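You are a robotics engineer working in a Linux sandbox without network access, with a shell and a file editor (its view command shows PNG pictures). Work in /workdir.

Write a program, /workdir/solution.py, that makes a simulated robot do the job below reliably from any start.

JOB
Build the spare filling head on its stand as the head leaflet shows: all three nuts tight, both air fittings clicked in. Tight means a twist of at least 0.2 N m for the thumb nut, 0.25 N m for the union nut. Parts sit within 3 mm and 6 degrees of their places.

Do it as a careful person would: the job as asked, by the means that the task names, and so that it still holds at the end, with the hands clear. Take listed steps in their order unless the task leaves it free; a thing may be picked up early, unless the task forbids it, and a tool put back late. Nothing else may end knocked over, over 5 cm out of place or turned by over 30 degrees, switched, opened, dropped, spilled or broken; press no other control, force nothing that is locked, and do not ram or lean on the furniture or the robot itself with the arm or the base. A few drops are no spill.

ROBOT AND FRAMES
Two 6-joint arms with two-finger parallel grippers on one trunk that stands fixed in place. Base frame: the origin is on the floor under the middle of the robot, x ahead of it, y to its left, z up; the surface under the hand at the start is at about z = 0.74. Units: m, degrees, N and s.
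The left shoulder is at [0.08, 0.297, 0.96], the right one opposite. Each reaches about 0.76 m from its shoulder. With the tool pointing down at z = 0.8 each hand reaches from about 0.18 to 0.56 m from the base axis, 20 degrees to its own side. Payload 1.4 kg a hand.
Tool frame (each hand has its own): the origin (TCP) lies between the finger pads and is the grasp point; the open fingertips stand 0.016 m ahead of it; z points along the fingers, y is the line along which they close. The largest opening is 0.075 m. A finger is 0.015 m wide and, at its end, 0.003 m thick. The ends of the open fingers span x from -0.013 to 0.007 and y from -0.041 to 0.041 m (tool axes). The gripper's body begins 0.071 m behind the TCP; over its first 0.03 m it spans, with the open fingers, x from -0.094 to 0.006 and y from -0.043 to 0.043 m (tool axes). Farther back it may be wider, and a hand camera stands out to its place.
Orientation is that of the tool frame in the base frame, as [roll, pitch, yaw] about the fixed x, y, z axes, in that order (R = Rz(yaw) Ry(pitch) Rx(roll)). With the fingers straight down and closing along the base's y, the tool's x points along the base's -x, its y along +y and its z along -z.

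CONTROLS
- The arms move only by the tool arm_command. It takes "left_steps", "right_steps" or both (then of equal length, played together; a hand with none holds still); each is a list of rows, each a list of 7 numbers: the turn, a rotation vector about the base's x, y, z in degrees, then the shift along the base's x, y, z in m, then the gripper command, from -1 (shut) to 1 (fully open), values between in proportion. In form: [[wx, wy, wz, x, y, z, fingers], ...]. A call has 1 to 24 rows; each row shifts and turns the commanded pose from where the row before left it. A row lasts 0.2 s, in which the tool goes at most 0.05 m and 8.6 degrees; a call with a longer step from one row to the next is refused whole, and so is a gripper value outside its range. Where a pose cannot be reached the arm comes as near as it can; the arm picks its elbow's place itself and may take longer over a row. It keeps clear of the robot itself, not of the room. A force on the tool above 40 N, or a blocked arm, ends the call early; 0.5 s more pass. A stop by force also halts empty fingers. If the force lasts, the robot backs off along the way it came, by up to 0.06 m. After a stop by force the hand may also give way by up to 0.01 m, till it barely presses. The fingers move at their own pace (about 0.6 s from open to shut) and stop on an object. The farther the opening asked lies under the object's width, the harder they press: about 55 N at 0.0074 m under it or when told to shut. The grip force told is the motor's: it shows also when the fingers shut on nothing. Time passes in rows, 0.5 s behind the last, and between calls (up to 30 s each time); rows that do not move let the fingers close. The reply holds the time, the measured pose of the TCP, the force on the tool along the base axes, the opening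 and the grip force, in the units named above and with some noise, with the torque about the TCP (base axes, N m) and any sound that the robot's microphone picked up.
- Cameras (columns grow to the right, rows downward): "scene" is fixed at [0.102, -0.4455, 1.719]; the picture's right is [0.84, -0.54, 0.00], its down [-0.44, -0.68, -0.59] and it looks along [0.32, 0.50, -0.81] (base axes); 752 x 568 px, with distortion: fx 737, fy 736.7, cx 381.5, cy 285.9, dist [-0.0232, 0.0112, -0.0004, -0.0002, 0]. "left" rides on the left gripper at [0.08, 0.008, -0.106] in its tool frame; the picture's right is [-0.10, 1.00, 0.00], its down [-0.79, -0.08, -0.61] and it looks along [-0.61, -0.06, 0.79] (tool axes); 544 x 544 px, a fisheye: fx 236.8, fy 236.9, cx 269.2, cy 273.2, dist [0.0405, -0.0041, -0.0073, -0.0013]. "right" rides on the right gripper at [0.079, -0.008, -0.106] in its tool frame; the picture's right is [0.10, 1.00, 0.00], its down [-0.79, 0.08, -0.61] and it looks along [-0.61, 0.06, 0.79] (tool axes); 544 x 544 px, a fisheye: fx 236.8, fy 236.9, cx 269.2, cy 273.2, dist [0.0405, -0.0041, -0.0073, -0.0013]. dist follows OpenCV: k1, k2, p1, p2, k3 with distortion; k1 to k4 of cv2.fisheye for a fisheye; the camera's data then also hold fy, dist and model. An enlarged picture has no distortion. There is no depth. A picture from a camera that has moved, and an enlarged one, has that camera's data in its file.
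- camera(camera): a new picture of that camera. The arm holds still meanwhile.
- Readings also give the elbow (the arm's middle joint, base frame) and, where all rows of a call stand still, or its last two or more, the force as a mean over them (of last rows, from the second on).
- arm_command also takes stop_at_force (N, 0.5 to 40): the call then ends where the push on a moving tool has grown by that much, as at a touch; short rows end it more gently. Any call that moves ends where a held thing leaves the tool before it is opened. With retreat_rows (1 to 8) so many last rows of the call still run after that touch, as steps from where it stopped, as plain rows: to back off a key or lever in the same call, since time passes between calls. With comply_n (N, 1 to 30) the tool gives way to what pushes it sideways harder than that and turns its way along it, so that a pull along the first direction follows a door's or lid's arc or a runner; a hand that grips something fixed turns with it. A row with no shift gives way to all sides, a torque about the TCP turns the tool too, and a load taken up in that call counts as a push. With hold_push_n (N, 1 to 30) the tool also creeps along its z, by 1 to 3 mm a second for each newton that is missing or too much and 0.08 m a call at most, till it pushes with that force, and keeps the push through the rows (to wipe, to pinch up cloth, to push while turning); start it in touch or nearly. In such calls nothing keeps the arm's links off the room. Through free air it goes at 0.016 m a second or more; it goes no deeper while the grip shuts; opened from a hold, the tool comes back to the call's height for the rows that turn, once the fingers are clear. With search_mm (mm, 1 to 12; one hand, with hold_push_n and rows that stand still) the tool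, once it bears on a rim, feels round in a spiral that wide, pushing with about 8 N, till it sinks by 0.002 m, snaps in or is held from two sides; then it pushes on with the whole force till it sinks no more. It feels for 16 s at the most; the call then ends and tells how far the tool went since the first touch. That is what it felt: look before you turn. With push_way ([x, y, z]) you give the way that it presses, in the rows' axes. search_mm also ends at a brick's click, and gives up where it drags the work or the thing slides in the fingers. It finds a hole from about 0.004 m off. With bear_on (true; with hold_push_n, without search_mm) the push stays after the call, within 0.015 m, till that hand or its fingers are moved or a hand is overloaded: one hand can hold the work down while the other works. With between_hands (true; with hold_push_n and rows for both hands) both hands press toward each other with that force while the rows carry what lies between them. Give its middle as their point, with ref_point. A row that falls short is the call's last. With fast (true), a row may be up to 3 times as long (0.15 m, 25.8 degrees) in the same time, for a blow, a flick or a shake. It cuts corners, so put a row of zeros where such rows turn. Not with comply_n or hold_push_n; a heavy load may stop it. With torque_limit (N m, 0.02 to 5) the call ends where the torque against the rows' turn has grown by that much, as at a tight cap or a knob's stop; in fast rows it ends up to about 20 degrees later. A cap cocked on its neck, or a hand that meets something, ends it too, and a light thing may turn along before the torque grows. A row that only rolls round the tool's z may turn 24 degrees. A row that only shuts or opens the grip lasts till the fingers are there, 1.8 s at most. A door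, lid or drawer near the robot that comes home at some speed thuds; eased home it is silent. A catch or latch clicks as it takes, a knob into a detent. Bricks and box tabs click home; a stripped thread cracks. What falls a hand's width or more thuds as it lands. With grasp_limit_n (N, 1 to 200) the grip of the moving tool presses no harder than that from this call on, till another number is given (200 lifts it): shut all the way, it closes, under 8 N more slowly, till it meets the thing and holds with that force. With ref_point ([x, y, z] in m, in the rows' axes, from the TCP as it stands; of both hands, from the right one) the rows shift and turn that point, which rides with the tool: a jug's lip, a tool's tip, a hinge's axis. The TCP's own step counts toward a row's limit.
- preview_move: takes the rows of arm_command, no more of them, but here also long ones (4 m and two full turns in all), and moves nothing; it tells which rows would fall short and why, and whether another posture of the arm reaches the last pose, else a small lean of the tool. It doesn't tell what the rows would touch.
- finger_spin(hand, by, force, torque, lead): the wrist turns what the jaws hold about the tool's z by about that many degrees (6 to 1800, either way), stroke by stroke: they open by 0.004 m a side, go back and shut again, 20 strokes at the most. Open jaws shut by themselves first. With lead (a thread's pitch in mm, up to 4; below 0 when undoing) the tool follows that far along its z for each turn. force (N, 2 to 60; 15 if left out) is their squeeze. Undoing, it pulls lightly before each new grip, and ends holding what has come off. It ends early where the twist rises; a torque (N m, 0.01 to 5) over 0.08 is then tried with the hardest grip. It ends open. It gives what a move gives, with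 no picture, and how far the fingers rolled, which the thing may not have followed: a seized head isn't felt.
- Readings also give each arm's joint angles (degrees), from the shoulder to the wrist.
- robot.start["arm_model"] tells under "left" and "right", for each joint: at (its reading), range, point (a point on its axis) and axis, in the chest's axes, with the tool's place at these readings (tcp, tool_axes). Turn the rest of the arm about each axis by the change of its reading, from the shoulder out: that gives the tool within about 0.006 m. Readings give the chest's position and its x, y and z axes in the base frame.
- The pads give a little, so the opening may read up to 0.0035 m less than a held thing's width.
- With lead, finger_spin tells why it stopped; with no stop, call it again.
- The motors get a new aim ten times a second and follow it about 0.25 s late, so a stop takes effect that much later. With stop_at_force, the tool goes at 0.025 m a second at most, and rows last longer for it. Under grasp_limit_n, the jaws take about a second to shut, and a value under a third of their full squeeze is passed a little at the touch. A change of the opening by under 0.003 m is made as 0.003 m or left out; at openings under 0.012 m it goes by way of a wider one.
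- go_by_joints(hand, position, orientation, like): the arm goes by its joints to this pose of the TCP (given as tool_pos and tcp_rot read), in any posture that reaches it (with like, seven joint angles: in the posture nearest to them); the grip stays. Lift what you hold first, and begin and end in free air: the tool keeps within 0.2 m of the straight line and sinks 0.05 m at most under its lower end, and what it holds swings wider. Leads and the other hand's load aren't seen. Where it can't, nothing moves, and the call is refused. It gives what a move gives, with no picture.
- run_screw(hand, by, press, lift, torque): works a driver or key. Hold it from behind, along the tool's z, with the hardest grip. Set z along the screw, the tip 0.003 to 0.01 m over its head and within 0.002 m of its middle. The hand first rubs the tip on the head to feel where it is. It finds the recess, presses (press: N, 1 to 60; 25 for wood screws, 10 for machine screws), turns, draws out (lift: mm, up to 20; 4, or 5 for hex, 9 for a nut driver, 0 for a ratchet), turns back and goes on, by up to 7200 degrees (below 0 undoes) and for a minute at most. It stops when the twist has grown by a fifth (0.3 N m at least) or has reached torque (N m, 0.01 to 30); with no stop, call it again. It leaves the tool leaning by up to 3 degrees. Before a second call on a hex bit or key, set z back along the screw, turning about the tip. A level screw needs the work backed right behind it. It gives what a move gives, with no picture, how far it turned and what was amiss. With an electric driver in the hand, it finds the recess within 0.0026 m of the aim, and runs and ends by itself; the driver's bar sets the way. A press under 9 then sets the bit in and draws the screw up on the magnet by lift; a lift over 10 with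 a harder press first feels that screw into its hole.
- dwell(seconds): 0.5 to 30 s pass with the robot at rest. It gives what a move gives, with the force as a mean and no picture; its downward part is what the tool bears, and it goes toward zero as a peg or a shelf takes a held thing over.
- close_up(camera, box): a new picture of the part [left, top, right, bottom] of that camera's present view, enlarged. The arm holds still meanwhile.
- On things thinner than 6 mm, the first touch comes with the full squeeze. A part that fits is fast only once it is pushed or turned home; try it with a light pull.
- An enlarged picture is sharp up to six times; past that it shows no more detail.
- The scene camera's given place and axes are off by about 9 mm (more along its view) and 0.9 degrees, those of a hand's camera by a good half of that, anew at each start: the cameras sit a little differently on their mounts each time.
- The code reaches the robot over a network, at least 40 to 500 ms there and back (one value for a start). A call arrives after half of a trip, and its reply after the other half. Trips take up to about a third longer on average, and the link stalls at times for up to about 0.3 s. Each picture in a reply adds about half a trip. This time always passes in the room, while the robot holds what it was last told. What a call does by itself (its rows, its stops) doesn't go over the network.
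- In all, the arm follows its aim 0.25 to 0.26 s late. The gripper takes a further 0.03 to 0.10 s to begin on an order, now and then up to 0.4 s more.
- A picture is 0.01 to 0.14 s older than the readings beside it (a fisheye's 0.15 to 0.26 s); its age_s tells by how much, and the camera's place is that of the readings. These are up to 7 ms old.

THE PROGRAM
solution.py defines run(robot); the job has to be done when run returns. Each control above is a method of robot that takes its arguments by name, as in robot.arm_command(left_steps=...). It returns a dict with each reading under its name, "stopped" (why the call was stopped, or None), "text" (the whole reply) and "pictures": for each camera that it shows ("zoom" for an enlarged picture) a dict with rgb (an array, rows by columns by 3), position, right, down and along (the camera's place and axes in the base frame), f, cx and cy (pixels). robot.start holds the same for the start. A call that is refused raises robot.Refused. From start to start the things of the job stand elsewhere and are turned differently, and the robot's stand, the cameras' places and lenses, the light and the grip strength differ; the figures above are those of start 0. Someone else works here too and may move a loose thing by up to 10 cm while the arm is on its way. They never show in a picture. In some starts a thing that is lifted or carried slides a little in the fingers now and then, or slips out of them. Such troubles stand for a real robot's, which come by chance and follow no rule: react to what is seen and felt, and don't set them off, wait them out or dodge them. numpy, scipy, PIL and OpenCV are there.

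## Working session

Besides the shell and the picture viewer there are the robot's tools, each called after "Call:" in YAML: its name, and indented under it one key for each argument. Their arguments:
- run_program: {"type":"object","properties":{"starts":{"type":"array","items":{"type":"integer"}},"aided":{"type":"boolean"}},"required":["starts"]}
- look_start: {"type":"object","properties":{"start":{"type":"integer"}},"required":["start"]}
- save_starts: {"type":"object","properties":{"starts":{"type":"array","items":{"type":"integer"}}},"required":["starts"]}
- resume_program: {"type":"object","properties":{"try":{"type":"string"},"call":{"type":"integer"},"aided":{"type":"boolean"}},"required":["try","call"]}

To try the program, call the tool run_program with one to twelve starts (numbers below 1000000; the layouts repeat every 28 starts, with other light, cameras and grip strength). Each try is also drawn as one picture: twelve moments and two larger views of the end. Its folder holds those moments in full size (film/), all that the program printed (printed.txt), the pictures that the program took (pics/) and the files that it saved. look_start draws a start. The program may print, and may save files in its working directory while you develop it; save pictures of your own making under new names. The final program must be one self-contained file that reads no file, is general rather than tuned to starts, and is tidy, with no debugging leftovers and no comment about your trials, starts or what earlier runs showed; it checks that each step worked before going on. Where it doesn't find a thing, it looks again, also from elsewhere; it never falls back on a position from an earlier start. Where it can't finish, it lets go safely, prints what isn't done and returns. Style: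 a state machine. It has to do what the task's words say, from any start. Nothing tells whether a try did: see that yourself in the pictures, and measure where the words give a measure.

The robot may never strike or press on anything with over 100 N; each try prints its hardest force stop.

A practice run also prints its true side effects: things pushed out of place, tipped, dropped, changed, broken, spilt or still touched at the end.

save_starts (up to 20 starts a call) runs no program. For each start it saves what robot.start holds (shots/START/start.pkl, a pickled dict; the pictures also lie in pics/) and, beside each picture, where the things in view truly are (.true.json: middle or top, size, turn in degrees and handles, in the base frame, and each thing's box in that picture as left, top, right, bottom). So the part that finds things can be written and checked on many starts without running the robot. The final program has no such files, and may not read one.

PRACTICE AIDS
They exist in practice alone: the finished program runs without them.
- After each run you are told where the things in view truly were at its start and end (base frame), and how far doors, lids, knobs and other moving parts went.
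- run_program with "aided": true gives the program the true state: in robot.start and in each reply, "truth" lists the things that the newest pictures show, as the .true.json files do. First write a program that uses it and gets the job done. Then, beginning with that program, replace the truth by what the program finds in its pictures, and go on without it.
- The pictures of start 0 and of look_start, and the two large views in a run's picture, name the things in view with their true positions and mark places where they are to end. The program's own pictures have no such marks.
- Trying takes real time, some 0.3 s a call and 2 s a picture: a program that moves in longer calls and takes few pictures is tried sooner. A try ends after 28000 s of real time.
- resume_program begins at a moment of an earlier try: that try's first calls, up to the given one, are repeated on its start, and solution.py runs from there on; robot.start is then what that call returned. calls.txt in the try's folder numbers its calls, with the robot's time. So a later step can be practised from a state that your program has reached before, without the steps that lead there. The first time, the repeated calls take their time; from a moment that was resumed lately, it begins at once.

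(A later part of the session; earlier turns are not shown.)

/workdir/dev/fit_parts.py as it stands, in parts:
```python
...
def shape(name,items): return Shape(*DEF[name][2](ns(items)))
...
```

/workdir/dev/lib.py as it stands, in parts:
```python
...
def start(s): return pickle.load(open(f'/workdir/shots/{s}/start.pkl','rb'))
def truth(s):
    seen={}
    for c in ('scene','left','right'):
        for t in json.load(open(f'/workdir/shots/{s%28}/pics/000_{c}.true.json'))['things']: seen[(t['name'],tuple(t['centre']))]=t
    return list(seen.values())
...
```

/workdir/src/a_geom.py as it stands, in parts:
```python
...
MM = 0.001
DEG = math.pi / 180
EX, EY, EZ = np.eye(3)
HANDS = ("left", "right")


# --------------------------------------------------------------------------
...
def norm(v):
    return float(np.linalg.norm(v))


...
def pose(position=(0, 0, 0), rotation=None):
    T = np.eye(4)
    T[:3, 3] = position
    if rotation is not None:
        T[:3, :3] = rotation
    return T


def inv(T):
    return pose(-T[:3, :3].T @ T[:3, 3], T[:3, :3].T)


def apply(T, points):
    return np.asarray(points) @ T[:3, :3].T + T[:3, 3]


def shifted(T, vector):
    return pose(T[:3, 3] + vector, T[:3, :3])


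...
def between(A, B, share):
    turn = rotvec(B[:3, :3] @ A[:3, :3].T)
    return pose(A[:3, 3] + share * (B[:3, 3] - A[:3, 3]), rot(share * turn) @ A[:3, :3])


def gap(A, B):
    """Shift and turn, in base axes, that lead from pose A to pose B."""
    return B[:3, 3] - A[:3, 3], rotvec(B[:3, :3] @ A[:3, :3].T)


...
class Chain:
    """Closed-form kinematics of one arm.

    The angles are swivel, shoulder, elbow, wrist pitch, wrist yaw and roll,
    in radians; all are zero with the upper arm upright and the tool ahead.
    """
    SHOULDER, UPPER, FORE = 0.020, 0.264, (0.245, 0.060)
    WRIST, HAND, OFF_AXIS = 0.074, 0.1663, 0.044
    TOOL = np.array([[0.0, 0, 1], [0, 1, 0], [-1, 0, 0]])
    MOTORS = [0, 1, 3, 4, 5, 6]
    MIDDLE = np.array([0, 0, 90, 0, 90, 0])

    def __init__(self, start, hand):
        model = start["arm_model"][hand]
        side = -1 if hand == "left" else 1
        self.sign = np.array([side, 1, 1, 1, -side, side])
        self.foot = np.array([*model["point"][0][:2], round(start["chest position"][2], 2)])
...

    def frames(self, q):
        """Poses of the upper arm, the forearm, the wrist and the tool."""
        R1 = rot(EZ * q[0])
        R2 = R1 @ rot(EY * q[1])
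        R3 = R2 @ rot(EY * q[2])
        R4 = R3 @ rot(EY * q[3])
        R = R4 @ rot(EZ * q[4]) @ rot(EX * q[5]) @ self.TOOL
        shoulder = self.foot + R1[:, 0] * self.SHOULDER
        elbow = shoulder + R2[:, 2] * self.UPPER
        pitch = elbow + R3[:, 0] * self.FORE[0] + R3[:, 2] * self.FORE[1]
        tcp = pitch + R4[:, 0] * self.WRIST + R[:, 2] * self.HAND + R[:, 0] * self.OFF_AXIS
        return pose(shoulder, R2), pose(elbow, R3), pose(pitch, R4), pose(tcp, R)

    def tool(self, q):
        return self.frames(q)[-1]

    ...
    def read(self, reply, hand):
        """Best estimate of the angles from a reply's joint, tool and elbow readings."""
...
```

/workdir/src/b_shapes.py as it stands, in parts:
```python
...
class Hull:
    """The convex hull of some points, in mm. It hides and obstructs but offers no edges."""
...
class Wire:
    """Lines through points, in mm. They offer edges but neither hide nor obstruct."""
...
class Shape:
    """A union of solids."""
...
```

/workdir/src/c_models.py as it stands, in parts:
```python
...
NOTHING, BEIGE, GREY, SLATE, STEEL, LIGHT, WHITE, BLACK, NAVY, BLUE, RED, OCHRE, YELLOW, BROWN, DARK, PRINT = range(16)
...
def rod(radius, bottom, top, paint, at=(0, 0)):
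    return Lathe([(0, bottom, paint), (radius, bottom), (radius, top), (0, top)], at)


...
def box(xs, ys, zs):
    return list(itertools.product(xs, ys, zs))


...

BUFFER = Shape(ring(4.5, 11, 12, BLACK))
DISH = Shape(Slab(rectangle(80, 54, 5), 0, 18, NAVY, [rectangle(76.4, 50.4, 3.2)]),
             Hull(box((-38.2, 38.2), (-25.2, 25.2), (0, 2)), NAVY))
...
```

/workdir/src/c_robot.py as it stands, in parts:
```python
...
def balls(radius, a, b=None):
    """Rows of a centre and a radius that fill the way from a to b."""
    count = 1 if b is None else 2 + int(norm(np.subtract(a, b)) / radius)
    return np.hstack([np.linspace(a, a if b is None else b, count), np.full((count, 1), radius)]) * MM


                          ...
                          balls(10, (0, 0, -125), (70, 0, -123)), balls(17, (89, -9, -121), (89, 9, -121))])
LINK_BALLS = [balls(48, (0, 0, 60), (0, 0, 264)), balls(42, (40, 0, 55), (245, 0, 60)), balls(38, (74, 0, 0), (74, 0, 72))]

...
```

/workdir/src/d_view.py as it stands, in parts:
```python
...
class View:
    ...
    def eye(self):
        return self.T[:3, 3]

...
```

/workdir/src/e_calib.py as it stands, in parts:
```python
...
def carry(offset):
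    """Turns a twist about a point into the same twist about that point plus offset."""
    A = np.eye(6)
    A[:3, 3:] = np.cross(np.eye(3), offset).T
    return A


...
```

View /workdir/dev/leaf.png

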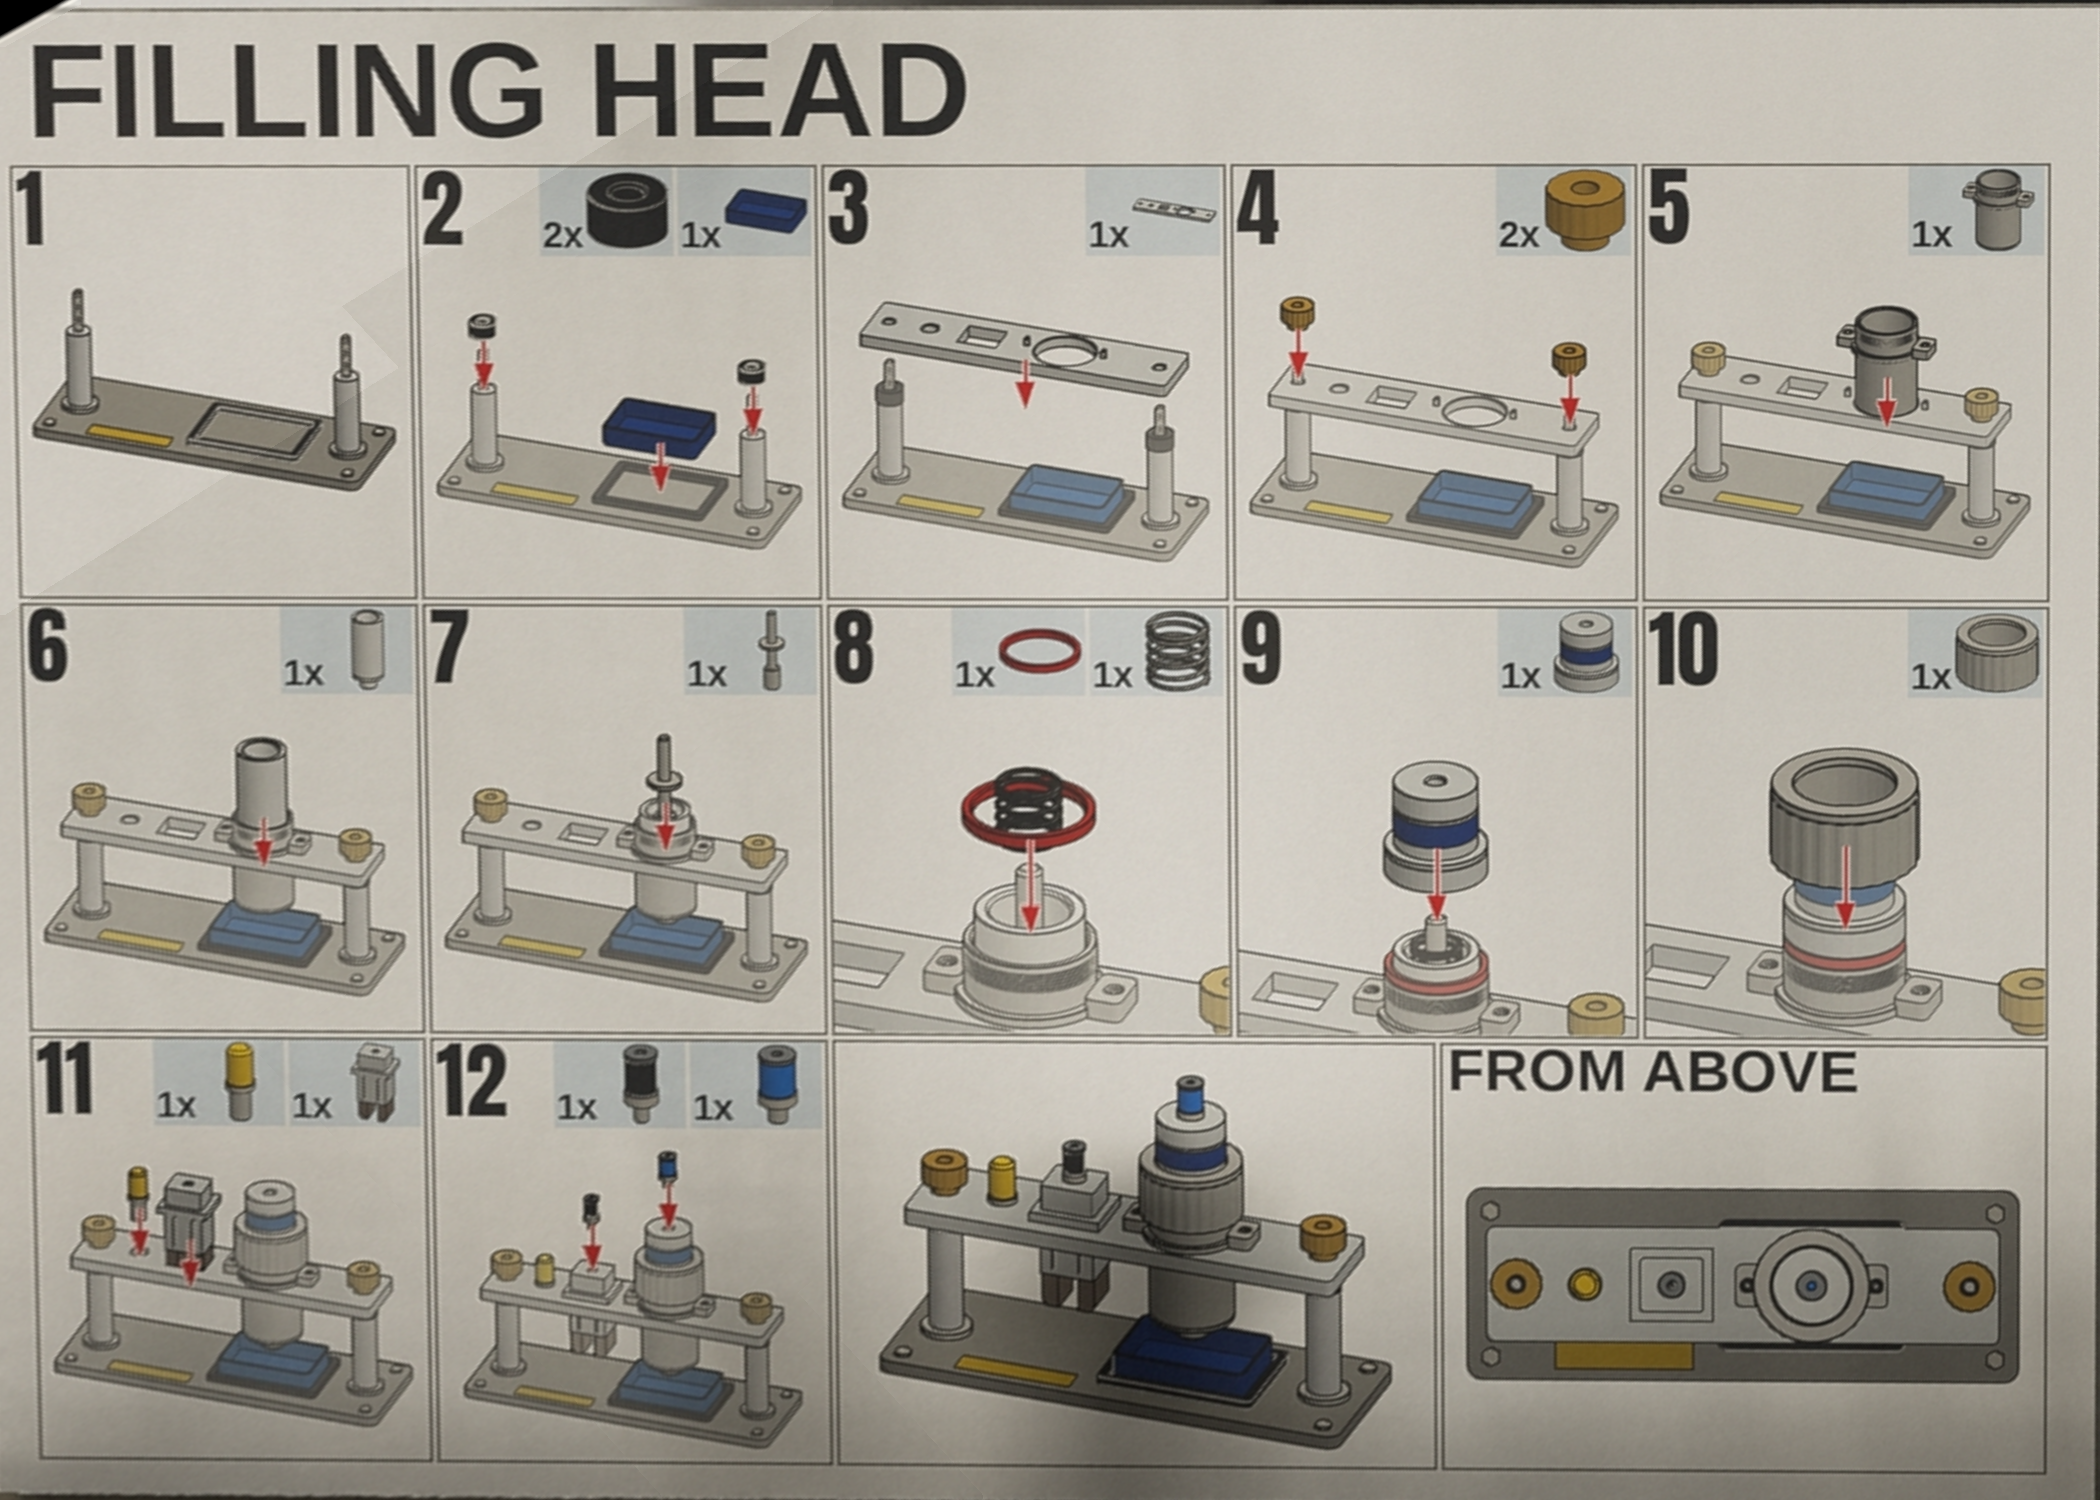

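View /workdir/start0/pics/000_scene.png

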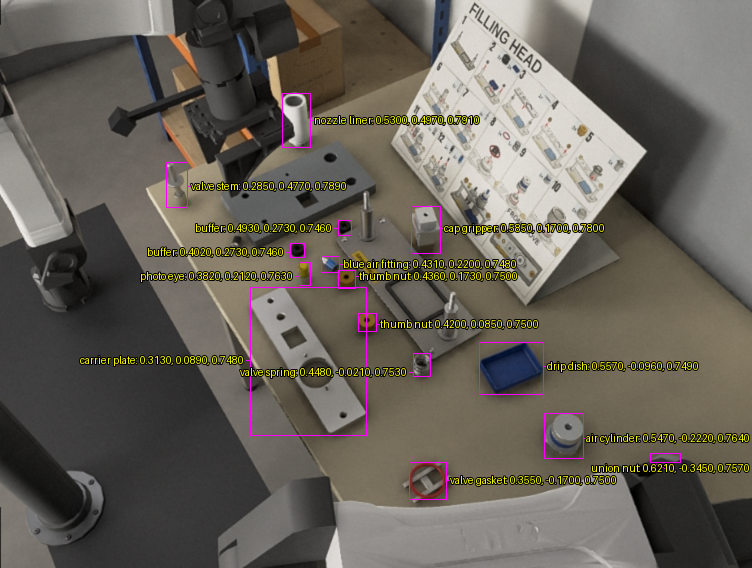

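```bash
cd /workdir; python - <<'E'
import re
s=open('src/a_geom.py').read()
old=s[s.index("    def frames(self, q):"):s.index("    def tool(self, q):")]
new='''    def frames(self, q):
        """Poses of the upper arm, the forearm, the wrist and the tool, for one posture or a stack."""
        upper = hinge(2, q[..., 0], self.foot) @ hinge(1, q[..., 1], EX * self.SHOULDER)
        fore = upper @ hinge(1, q[..., 2], EZ * self.UPPER)
        wrist = fore @ hinge(1, q[..., 3], (self.FORE[0], 0, self.FORE[1]))
        return upper, fore, wrist, wrist @ hinge(2, q[..., 4], EX * self.WRIST) @ hinge(0, q[..., 5]) @ self.TOOL

'''
s=s.replace(old,new)
s=s.replace("TOOL = np.array([[0.0, 0, 1], [0, 1, 0], [-1, 0, 0]])","TOOL = pose((HAND, 0, -OFF_AXIS), [[0, 0, 1], [0, 1, 0], [-1, 0, 0]])")
s=s.replace('''def inv(T):''','''def hinge(axis, angle, position=(0, 0, 0)):
    """The pose at a position, turned about the axis of this number; many angles give a stack."""
    T = np.tile(pose(position), (*np.shape(angle), 1, 1))
    i, j = (axis + 1) % 3, (axis + 2) % 3
    T[..., i, i] = T[..., j, j] = np.cos(angle)
    T[..., j, i], T[..., i, j] = np.sin(angle), -np.sin(angle)
    return T


def inv(T):''')
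s=s.replace('''def shifted(T, vector):
    return pose(T[:3, 3] + vector, T[:3, :3])
''','''def apply_each(poses, points):
    return points @ poses[:, :3, :3].transpose(0, 2, 1) + poses[:, None, :3, 3]


def shifted(T, vector):
    return pose(vector) @ T
''')
open('src/a_geom.py','w').write(s)
E
cat dev/t.py; cat dev/fit_parts0.py; python - <<'E'
exec(open('/workdir/dev/lib.py').read())
st=start(0); C=Chain(st,'left'); q=C.read(st,'left'); print(C.tool(q)[:3,3]*1000,st['left_tool_pos'])
p=st['pictures']['left']; print({k:v for k,v in p.items() if k!='rgb'})
for t in truth(0)[:3]: print(t)
log=pickle.load(open('/workdir/runs/010_start0/log.pkl','rb')); print([l[3] for l in log if l[0]=='go'][0])
E
```

```text
from ba import *
S=pickle.load(open('dev/scene.pkl','rb'))
@functools.lru_cache(None)
def sh(w,d,h,z): return Shape(Wire([(-w,0,z),(w,0,z),(w,d,h),(-w,d,h),(-w,0,z)]))
B=[Body(STAND,np.eye(4)),Body(HOLDER,pose([-.26,-.05,0])),Body(TABLE,np.eye(4))]+[Body(POST,pose([x,0,0])) for x in(-.115,.115)]
P=dict(w=200,d=150,h=260,z=1); groups=[]
def build(P,s): return [Body(sh(P['w'],P['d'],P['h'],P['z']),pose([P[f'x{s}']*MM,P[f'y{s}']*MM,0],rot(EZ*P[f'a{s}']*DEG)))]+B,[]
for s in range(20):
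    v=View(start(s)['pictures']['scene']); v.T=S[s]
    ms=[(Match([v],[Body(sh(200,150,260,1),pose([0,.16,0],rot(EZ*a*DEG)))],about=np.array([0,.16,0])).search(twists([EX*.15,EY*.08]),2),a) for a in range(-14,15,2)]
    m,a=max(ms,key=lambda m:m[0].score); P.update({f'x{s}':m.twist[0]/MM,f'y{s}':160+m.twist[1]/MM,f'a{s}':a}); groups.append((s,[v])); print(round(m.score,2),end=' ')
bundle(groups,build,P,list(P),(8,6,5,4,3,2,1.5),sig=10,verbose=False)
print({k:round(float(v),1) for k,v in P.items()})
grid([overlay(groups[s][1][0],build(P,s)[0][:1],spacing=2,crop=build(P,s)[0][0],size=400) for s in (0,1,4,7,11,14,16,18)],4,'dev/p.png')
from fit_stand import *
P=pickle.load(open('dev/cal.pkl','rb'))[0]
B=[Body(s,np.eye(4)) for s in mk(tuple(P.items()))]
st=start(0); C={h:Chain(st,h) for h in HANDS}
log=[l for l in pickle.load(open('runs/010_start0/log.pkl','rb')) if isinstance(l[2],dict)]
mount={}
for h in HANDS:
    l=[l for l in log if l[0]=='fing' and l[1]==h][0]; v=View(l[2]); v.T=inv(toolpose(l[3],h))@v.told; o=l[3][h+'_opening']
    m=Match([v],[Body(s,pose(EY*k*o/2)) for k,s in FINGER_EDGES.items()],about=v.eye,spacing=2).search(twists(np.eye(3)*14*MM),2).refine(np.diag([.005]*3+[.008]*3),(8,5,4,3,2))
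    mount[h]=inv(m.M)@v.T; print(h,m.twist*1000,m.support)
cal=Calibration(C,inv(pose([.52,.14,.74],rot(-EZ*90*DEG))))
log=[l for l in log if l[0]!='fing']; pairs=list(zip(log[::2],log[1::2])); out={}
for i in [13,5,17,42,43,40,41]+list(range(44))*2:
    if i in out: continue
    prev,l=pairs[i]
    h=l[1]; q=C[h].read(l[3],h); F=cal.frames(h,q); T=F[-1]; v=View(l[2]); v.T=T@mount[h]; v.screens=arm_bodies(F,l[3][h+'_opening'],False)
    D=cal.doubt(h,q); t0=time.time()
    m=Match([v],B,about=T[:3,3],spacing=4).fit(root(D))
    seen=inv(m.M)@T
    print(i,h,m.count,round(m.support,2),m.twist[:3]/MM,m.twist[3:]/DEG,round(time.time()-t0,2))
    if m.support>0.42: cal.learn(h,q,seen,m.information/2); out[i]=(prev[0],h,q,seen@mount[h],prev[2],l[2],seen)
print(inv(cal.base)[:3,3]/MM,rotvec(inv(cal.base)[:3,:3])/DEG,{h:cal.offsets[h]/DEG for h in HANDS},{h:cal.sag[h]/DEG for h in HANDS},cal.state[16:22],cal.state[34:])
pickle.dump((out,cal.base),open('dev/parts.pkl','wb'))
[ 302.41  253.82 1004.57] [0.3025, 0.2538, 1.0045]
{'position': array([0.22, 0.26, 1.11]), 'right': array([ 0.11,  0.99, -0.02]), 'down': array([ 0.78, -0.07,  0.62]), 'along': array([ 0.62, -0.08, -0.78]), 'f': 236.8, 'cx': 269.2, 'cy': 273.2, 'fy': 236.9, 'dist': array([ 0.04, -0.  , -0.01, -0.  ]), 'model': 'fisheye', 'age_s': 0.166}
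{'name': 'drip dish', 'centre': [0.557, -0.096, 0.749], 'size': [0.08, 0.054, 0.018], 'yaw': 171.0, 'tilt': 0, 'foot_top_z': [0.74, 0.758], 'box': [382, 287, 413, 319]}
{'name': 'buffer', 'centre': [0.402, 0.273, 0.746], 'size': [0.022, 0.022, 0.012], 'yaw': -84.0, 'tilt': 0, 'foot_top_z': [0.74, 0.752], 'box': [508, 258, 514, 262]}
{'name': 'buffer', 'centre': [0.493, 0.273, 0.746], 'size': [0.022, 0.022, 0.012], 'yaw': 1.0, 'tilt': 0, 'foot_top_z': [0.74, 0.752], 'box': [495, 279, 501, 288]}
{'stopped': None, 't': 5.0, 'left_tool_pos': [0.3024, 0.2539, 1.0044], 'left_tcp_rot': [-178.7, 0.8, 179.4], 'left_wrist_force': [-0.3, 0.0, 0.2], 'left_mean force': [-0.18, -0.1, -0.17], 'left_moment': [0.0, -0.02, 0.04], 'left_opening': 0.0749, 'left_grasp_force': 0.0, 'left_joint angles': [8.6, 3.2, 0.0, 95.6, 80.2, 88.8, 8.0], 'left_elbow': [0.0938, 0.295, 1.224], 'right_tool_pos': [0.2265, -0.3032, 1.0307], 'right_tcp_rot': [-179.2, 18.8, -179.7], 'right_wrist_force': [2.0, -1.2, 2.8], 'right_mean force': [1.93, -1.61, 3.48], 'right_moment': [-0.07, 0.11, 0.06], 'right_opening': 0.0749, 'right_grasp_force': 0.1, 'right_joint angles': [-0.3, -29.0, 0.0, 114.0, 76.2, 90.6, -0.6], 'right_elbow': [-0.0479, -0.2989, 1.1909], "right joints allow a turn about the tool's z of": [130.0, -130.0], 'chest position': [-0.0002, 0.0, 0.9602], 'chest axes': [[1.0, 0.0, 0.0], [0.0, 1.0, 0.0], [0.0, 0.0, 1.0]], 'pictures': {}}
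```

```bash
cd /workdir; ls runs/010_start0 runs/010_start0/film; df -h . | tail -1; free -m; cat dev/plot.py | head -30
```

```text
runs/010_start0:
calls.txt
film
film.png
log.pkl
pics
printed.txt
solution.py

runs/010_start0/film:
00_0s.png
01_37s.png
02_56s.png
03_80s.png
04_106s.png
05_131s.png
06_163s.png
07_194s.png
08_249s.png
09_310s.png
10_372s.png
11_454s.png
/dev/vda        252G  2.2G   80G   3% /
               total        used        free      shared  buff/cache   available
Mem:            3984         367        3461          13         375        3616
Swap:              0           0           0
import numpy as np, cv2
COL=[(200,0,0),(0,140,0),(0,0,220),(200,120,0),(150,0,150),(0,150,150),(90,90,90)]
def panel(series,title='',w=420,h=260,line=True):
    im=np.full((h,w,3),255,np.uint8)
    xs=np.concatenate([np.asarray(s[0],float) for s in series]);ys=np.concatenate([np.asarray(s[1],float) for s in series])
    x0,x1,y0,y1=xs.min(),xs.max()+1e-9,ys.min(),ys.max()+1e-9
    f=lambda x,y:(int(45+(x-x0)/(x1-x0)*(w-55)),int(h-20-(y-y0)/(y1-y0)*(h-40)))
    for t in np.linspace(0,1,5):
        y=y0+t*(y1-y0);x=x0+t*(x1-x0)
        cv2.line(im,f(x0,y),f(x1,y),(225,)*3);cv2.putText(im,f'{y:.3g}',(0,f(x0,y)[1]+4),0,0.36,(0,0,0))
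        cv2.line(im,f(x,y0),f(x,y1),(225,)*3);cv2.putText(im,f'{x:.3g}',(f(x,y0)[0]-16,h-5),0,0.36,(0,0,0))
    for k,s in enumerate(series):
        P=[f(x,y) for x,y in zip(s[0],s[1])]
        if line: cv2.polylines(im,[np.array(P)],False,COL[k%7],1,cv2.LINE_AA)
        for p in P: cv2.circle(im,p,1 if line else 2,COL[k%7],-1)
    cv2.putText(im,title,(50,13),0,0.45,(0,0,0))
    return im
def grid(ims,cols,path=None):
    h=max(i.shape[0] for i in ims);w=max(i.shape[1] for i in ims)
    rows=(len(ims)+cols-1)//cols
    out=np.zeros((rows*h,cols*w,3),np.uint8)
    for k,i in enumerate(ims):
        if i.ndim==2: i=np.dstack([i]*3)
        out[k//cols*h:k//cols*h+i.shape[0],k%cols*w:k%cols*w+i.shape[1]]=i
    if path: cv2.imwrite(path,out[...,::-1])
    return out
```

```bash
cd /workdir; sed -i 's/w=200,d=150/w=214,d=150/; s/sh(200,150,260,1)/sh(214,150,260,1)/' dev/t.py; cp dev/t.py dev/fit_board.py; PYTHONPATH=dev python dev/fit_board.py
```

```text
Traceback (most recent call last):
  File "/workdir/dev/fit_board.py", line 1, in <module>
    from ba import *
  File "/workdir/dev/ba.py", line 1, in <module>
    from lib import *
  File "/workdir/dev/lib.py", line 3, in <module>
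    for _f in sorted(glob.glob('/workdir/src/*.py')): exec(compile(open(_f).read(),_f,'exec'))
                                                      ~~~~^^^^^^^^^^^^^^^^^^^^^^^^^^^^^^^^^^^^
  File "/workdir/src/a_geom.py", line 5, in <module>
    import cv2
ModuleNotFoundError: No module named 'cv2'
```

View /workdir/dev/p.png

```text
The path /workdir/dev/p.png does not exist. Please provide a valid path.
```

```bash
cd /workdir; echo $PYTHONPATH; python dev/fit_board.py
```

```text
0.46 0.59 0.51 0.38 0.64 0.48 0.56 0.47 0.6 0.57 0.48 0.46 0.51 0.47 0.49 0.5 0.53 0.57 0.49 0.49 {'w': 211.0, 'd': 150.9, 'h': 263.0, 'z': 2.1, 'x0': -73.1, 'y0': 147.4, 'a0': -2.5, 'x1': -24.7, 'y1': 114.6, 'a1': -0.2, 'x2': -74.2, 'y2': 159.4, 'a2': -2.4, 'x3': -3.6, 'y3': 164.2, 'a3': -3.7, 'x4': -9.2, 'y4': 155.6, 'a4': 1.9, 'x5': -47.8, 'y5': 118.7, 'a5': 4.4, 'x6': -39.1, 'y6': 170.8, 'a6': -11.4, 'x7': 41.6, 'y7': 162.5, 'a7': 3.5, 'x8': 15.7, 'y8': 165.8, 'a8': -13.5, 'x9': -55.5, 'y9': 160.8, 'a9': -7.7, 'x10': 58.1, 'y10': 166.2, 'a10': 0.4, 'x11': 61.8, 'y11': 165.2, 'a11': 14.2, 'x12': -25.0, 'y12': 144.6, 'a12': -1.6, 'x13': 51.4, 'y13': 144.3, 'a13': -2.6, 'x14': -7.6, 'y14': 142.8, 'a14': 9.5, 'x15': -1.3, 'y15': 141.7, 'a15': -2.0, 'x16': -34.9, 'y16': 172.6, 'a16': -7.8, 'x17': -8.8, 'y17': 157.0, 'a17': -9.1, 'x18': 79.4, 'y18': 122.7, 'a18': -3.5, 'x19': -26.4, 'y19': 143.6, 'a19': 7.6}
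```

View /workdir/dev/p.png

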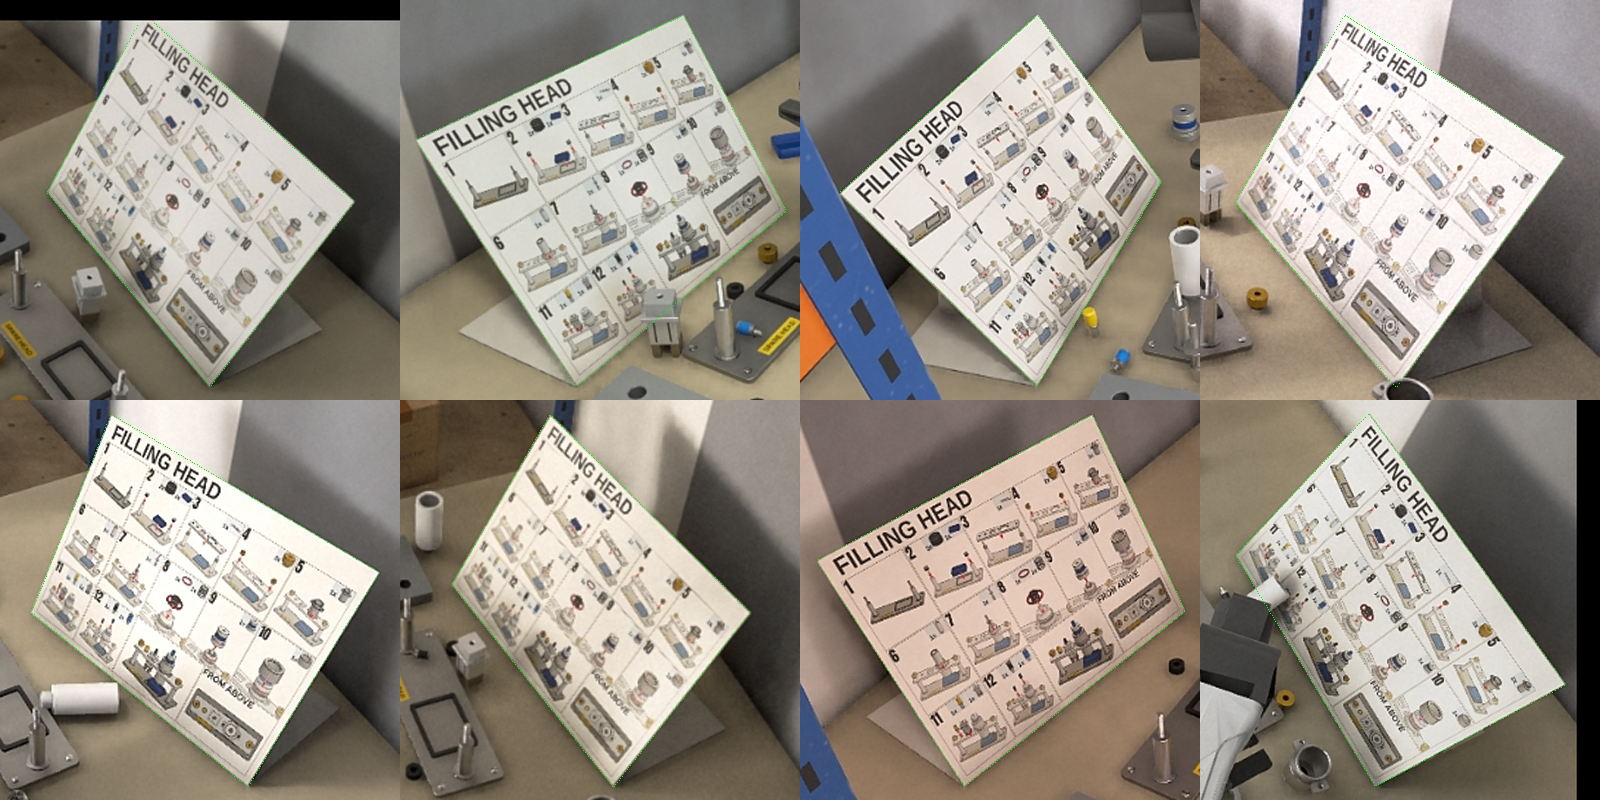

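```bash
cd /workdir; python - <<'E'
s=open('src/c_models.py').read()
s=s.replace('''
BUFFER = Shape(''','''LEAFLET_EDGES = Shape(Wire([(-210.5, 0, 2), (210.5, 0, 2), (210.5, 151, 263), (-210.5, 151, 263), (-210.5, 0, 2)]))
LEAFLET = Shape(Hull(box((-211, 211), (0, 6), (0,)) + box((-211, 211), (152, 156), (263,)), PRINT),
                Hull(box((-211, 211), (2, 200), (0, 2)), PRINT))
SURROUNDINGS = Shape(Hull(box((-1400, -470), (-38, 450), (-700, 1300)), NOTHING),
                     Hull(box((560, 1000), (-200, 420), (0, 120)), NOTHING),
                     Hull(box((-1400, 1400), (428, 500), (-700, 1300)), NOTHING))

BUFFER = Shape(''')
open('src/c_models.py','w').write(s)
s=open('src/c_robot.py').read()
s=s.replace('''LINK_BALLS = [balls(48, (0, 0, 60), (0, 0, 264)), balls(42,''','''TRUNK = Shape(Hull(box((-60, 160), (-460, 460), (835, 890)), DARK), *[rod(48, 890, 1000, DARK, (65, y)) for y in (-298, 298)])
LINK_BALLS = [balls(48, (0, 0, 200), (0, 0, 264)), balls(42,''')
open('src/c_robot.py','w').write(s)
E
cat > src/f_arm.py <<'E'


# --------------------------------------------------------------------------
# Moving an arm whose joints are soft and stick
# --------------------------------------------------------------------------

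class Trouble(Exception):
    """A step did not go as planned."""


class Arm:
    """Drives one arm by its joints. All poses are in world axes."""
    STIFFNESS = np.array([80, 80, 80, 10, 10, 10])
    DROOP = np.array([0, 0.4, 0.4, 0.4, 0, 0]) * DEG
    DRAG = np.array([0.45, 1.7, 1.1, 1.4, 1.15, 1.1]) * DEG
    KICK = np.array([0.8, 3.1, 1.7, 1.9, 1.6, 1.3]) * DEG
    YIELD = np.array([0.15, 0.6, 0.5, 0.4, 0.4, 0.42])
    SCATTER = np.array([0.04, 0.2, 0.15, 0.04, 0.04, 0.06]) * DEG
    STRIDE = np.array([5, 5, 6, 8, 8, 8]) * DEG
    JOINTS = np.arange(6)

    def __init__(self, robot, hand, calibration):
        self.robot, self.hand, self.calibration = robot, hand, calibration
        self.chain = calibration.chains[hand]
        self.read(robot.start)
        self.aim, self.grip = self.q, OPEN
        self.drag, self.kick = np.tile(self.DRAG, (2, 1)), np.tile(self.KICK, (2, 1))
        self.part, self.hold = None, np.eye(4)

    def read(self, reply):
        self.reply, self.q = reply, self.chain.read(reply, self.hand)
        self.opening, self.squeeze = reply[self.hand + "_opening"], reply[self.hand + "_grasp_force"]

    def frames(self, q=None):
        return self.calibration.frames(self.hand, self.q if q is None else q)

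    @property
    def T(self):
        return self.frames()[-1]

    def solve(self, T):
        return self.calibration.solve(self.hand, T)

    def jacobian(self, q, point):
        """Twist of the tool about one of its points, for each joint."""
        return carry(self.frames(q)[-1][:3, :3] @ point) @ self.calibration.jacobian(self.hand, q)

    def strain(self, q, force, point):
        """How far the aim must lead the joints for a point of the tool to exert this force."""
        return self.jacobian(q, point)[:3].T @ force / self.STIFFNESS

    def slack(self, q):
        """The aim at which the joints rest in the middle of their friction."""
        if self.part is None:
            return q - self.DROOP
        return q - self.DROOP + self.strain(q, EZ * self.part.kind.weight, apply(self.hold, self.part.shape.middle))

    def rows(self, aims):
        """The rows that lead through these aims, each with the aim that it ends on."""
        lowest = np.maximum(self.chain.low, [-9, -9, 5 * DEG - math.atan2(*Chain.FORE), -9, -9, -9])
        ahead, here, rows = [np.clip(aim, lowest, self.chain.high) for aim in aims[::-1]], self.aim, []
        while ahead:
            shift, turn = gap(self.chain.tool(here), self.chain.tool(ahead[-1]))
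            if norm(shift) > 49 * MM or norm(turn) > 8.5 * DEG:
                ahead.append((here + ahead[-1]) / 2)
            else:
                here = ahead.pop()
                rows.append(([*np.round(turn / DEG, 5), *np.round(shift, 7), 2 * self.grip / OPEN - 1], here))
        return rows

    def send(self, aims, **options):
        rows = self.rows(aims)
        for batch in np.array_split(np.arange(len(rows)), math.ceil(len(rows) / 24)):
            steps = [list(map(float, rows[index][0])) for index in batch]
            self.read(self.robot.arm_command(**{self.hand + "_steps": steps}, **options))
            self.aim = rows[batch[-1]][1]
            if self.reply["stopped"]:
                self.aim = self.q
                raise Trouble(f"the {self.hand} arm stopped: {self.reply['stopped']}")
            if any("out of reach" in key for key in self.reply):
                self.retake()
                raise Trouble(f"the {self.hand} arm fell short")

    def retake(self):
        """Aims the arm at where it is, so that its aim is known again."""
        self.aim = self.q
        position, orientation, angles = (self.reply[self.hand + key] for key in ("_tool_pos", "_tcp_rot", "_joint angles"))
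        self.read(self.robot.go_by_joints(hand=self.hand, position=position, orientation=orientation, like=angles))

    def fingers(self, opening, force=200):
        self.grip = float(np.clip(opening, 0, OPEN))
        self.send([self.aim], grasp_limit_n=force)

    def lead(self, step):
        """How far the aim must run ahead of the joints for them to slide along a step."""
        return np.clip(step / (0.1 * DEG), -1, 1) * self.drag[(step > 0) * 1, self.JOINTS]

    def track(self, postures, pace):
        """Aims that draw the joints through these postures, slowly at first and at the end."""
        postures = np.array([self.q, *postures])
        steps = np.diff(postures, axis=0)
        lengths = []
        for q, step in zip(postures, steps):
            twist = self.chain.jacobian(q + step / 2) @ step
            lengths.append(max(*abs(step) / self.STRIDE, norm(twist[:3]) / (38 * MM), norm(twist[3:]) / (7 * DEG), 1e-6))
        marks = np.cumsum([0, *lengths]) / pace
        speeds = np.array([0.1, 0.5] + [1] * max(0, math.ceil(marks[-1] - 1.45)) + [0.6, 0.2, 0.05])
        aims = []
        for mark in np.cumsum(speeds) * marks[-1] / speeds.sum():
            leg = min(np.searchsorted(marks, mark), len(steps)) - 1
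            q = postures[leg] + steps[leg] * (mark - marks[leg]) * pace / lengths[leg]
            aims.append(self.slack(q) + self.lead(steps[leg]))
        return aims

    def glide(self, postures, pace=1.0, free=True):
        """Moves through these postures; in free air it learns the friction from where it ends."""
        last = postures[-1] - [self.q, *postures][-2]
        self.send(self.track(postures, pace) + [self.slack(postures[-1])])
        if free:
            short = np.clip((postures[-1] - self.q) * np.sign(last), -0.6 * DEG, 0.6 * DEG)
            self.drag[(last > 0) * 1, self.JOINTS] += 0.25 * short * (abs(last) > DEG)

    def line(self, goal):
        """Postures along the straight way to a pose."""
        T = self.T
        shift, turn = gap(T, goal)
        count = math.ceil(max(norm(shift) / (25 * MM), norm(turn) / (10 * DEG), 0.1))
        return list(self.solve(np.array([between(T, goal, (k + 1) / count) for k in range(count)])))

    def nudge(self, step):
        """Shifts the joints by a small step, with a brief tug that just overcomes their friction."""
        before, side, way = self.q, ((step > 0) * 1, self.JOINTS), np.sign(step)
        self.send([self.slack(before) + way * self.kick[side] + step / self.YIELD, self.slack(before + step)])
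        moved = (self.q - before) * way
        short = np.clip((abs(step) - moved) / self.YIELD, -0.6 * DEG, 0.6 * DEG)
        stuck = moved < np.minimum(0.04 * DEG, abs(step) / 2)
        self.kick[side] += abs(way) * (0.35 * short + 0.04 * self.KICK * stuck)
        self.kick = np.clip(self.kick, 0.4 * self.KICK, 1.8 * self.KICK)

    def settle(self, goal, point, way=EZ, across=MM, along=1.5 * MM, turn=1.5 * DEG, tries=8):
        """Nudges the arm till a point of the tool is where the goal has it, across and along a way."""
        def weights(across):
            W = np.eye(6) / turn
            W[:3, :3] = np.eye(3) / across + np.outer(way, way) * (1 / along - 1 / across)
            return W

        def best_step(W, joints):
            options = []
            for count in range(1, len(joints) + 1):
                for some in map(list, itertools.combinations(joints, count)):
                    A, step = W @ J[:, some], np.zeros(6)
                    step[some] = np.linalg.lstsq(A, W @ miss, rcond=None)[0]
                    left = norm(W @ (miss - J @ step))
                    options.append((left ** 2 + norm(A * self.SCATTER[some]) ** 2 / 2, left, step))
            return min(options, key=lambda option: option[0])[1:]

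        for attempt in range(tries + 1):
            T, J = self.T, self.jacobian(self.q, point)
            miss = np.concatenate([apply(goal, point) - apply(T, point), gap(T, goal)[1]])
            if norm(weights(across) @ miss) < 1 or attempt == tries:
                return attempt < tries
            left, step = best_step(weights(across), (0, 3, 4, 5))
            if left > 0.8 and attempt < tries - 2:
                step = best_step(weights(max(across, 2.5 * MM)), range(6))[1]
            if abs(step).max() > 1.2 * DEG or abs(step[0]) > 0.4 * DEG:
                self.glide([self.q + step], pace=0.3)
            else:
                self.nudge(step)
E
python - <<'E'
s=open('/workdir/src/a_geom.py').read()
s=s.replace('''HANDS = ("left", "right")
''','''HANDS = ("left", "right")
OPEN = 75 * MM
''')
open('/workdir/src/a_geom.py','w').write(s)
E
python - <<'E'
exec(open('/workdir/dev/lib.py').read())
import collections
S=collections.defaultdict(list)
for s in range(20):
    for t in truth(s): S[t['name']].append((tuple(t['size']),t['tilt']))
for k,v in S.items(): print(k,collections.Counter(v).most_common(6))
E
```

```text
drip dish [(((0.08, 0.054, 0.018), 0), 20)]
buffer [(((0.022, 0.022, 0.012), 0), 40)]
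carrier plate [(((0.26, 0.06, 0.017), 0), 20)]
valve body [(((0.077, 0.056, 0.079), 0), 20)]
nozzle liner [(((0.041, 0.041, 0.103), 0), 16), (((0.041, 0.041, 0.103), 90), 1), (((0.041, 0.041, 0.103), 83), 1), (((0.041, 0.041, 0.103), 71), 1), (((0.041, 0.041, 0.103), 58), 1)]
valve stem [(((0.029, 0.029, 0.098), 0), 20)]
valve spring [(((0.025, 0.025, 0.026), 0), 20)]
valve gasket [(((0.049, 0.049, 0.005), 0), 20)]
air cylinder [(((0.049, 0.049, 0.048), 0), 20)]
cap gripper [(((0.042, 0.038, 0.08), 0), 20)]
photo eye [(((0.017, 0.017, 0.046), 0), 19), (((0.017, 0.017, 0.046), 93), 1)]
thumb nut [(((0.026, 0.026, 0.02), 0), 35), (((0.026, 0.026, 0.02), 3), 4), (((0.026, 0.026, 0.02), 4), 1)]
union nut [(((0.059, 0.059, 0.034), 0), 20)]
blue air fitting [(((0.016, 0.016, 0.031), 91), 18), (((0.016, 0.016, 0.031), 0), 1)]
black air fitting [(((0.014, 0.014, 0.031), 91), 1)]
```

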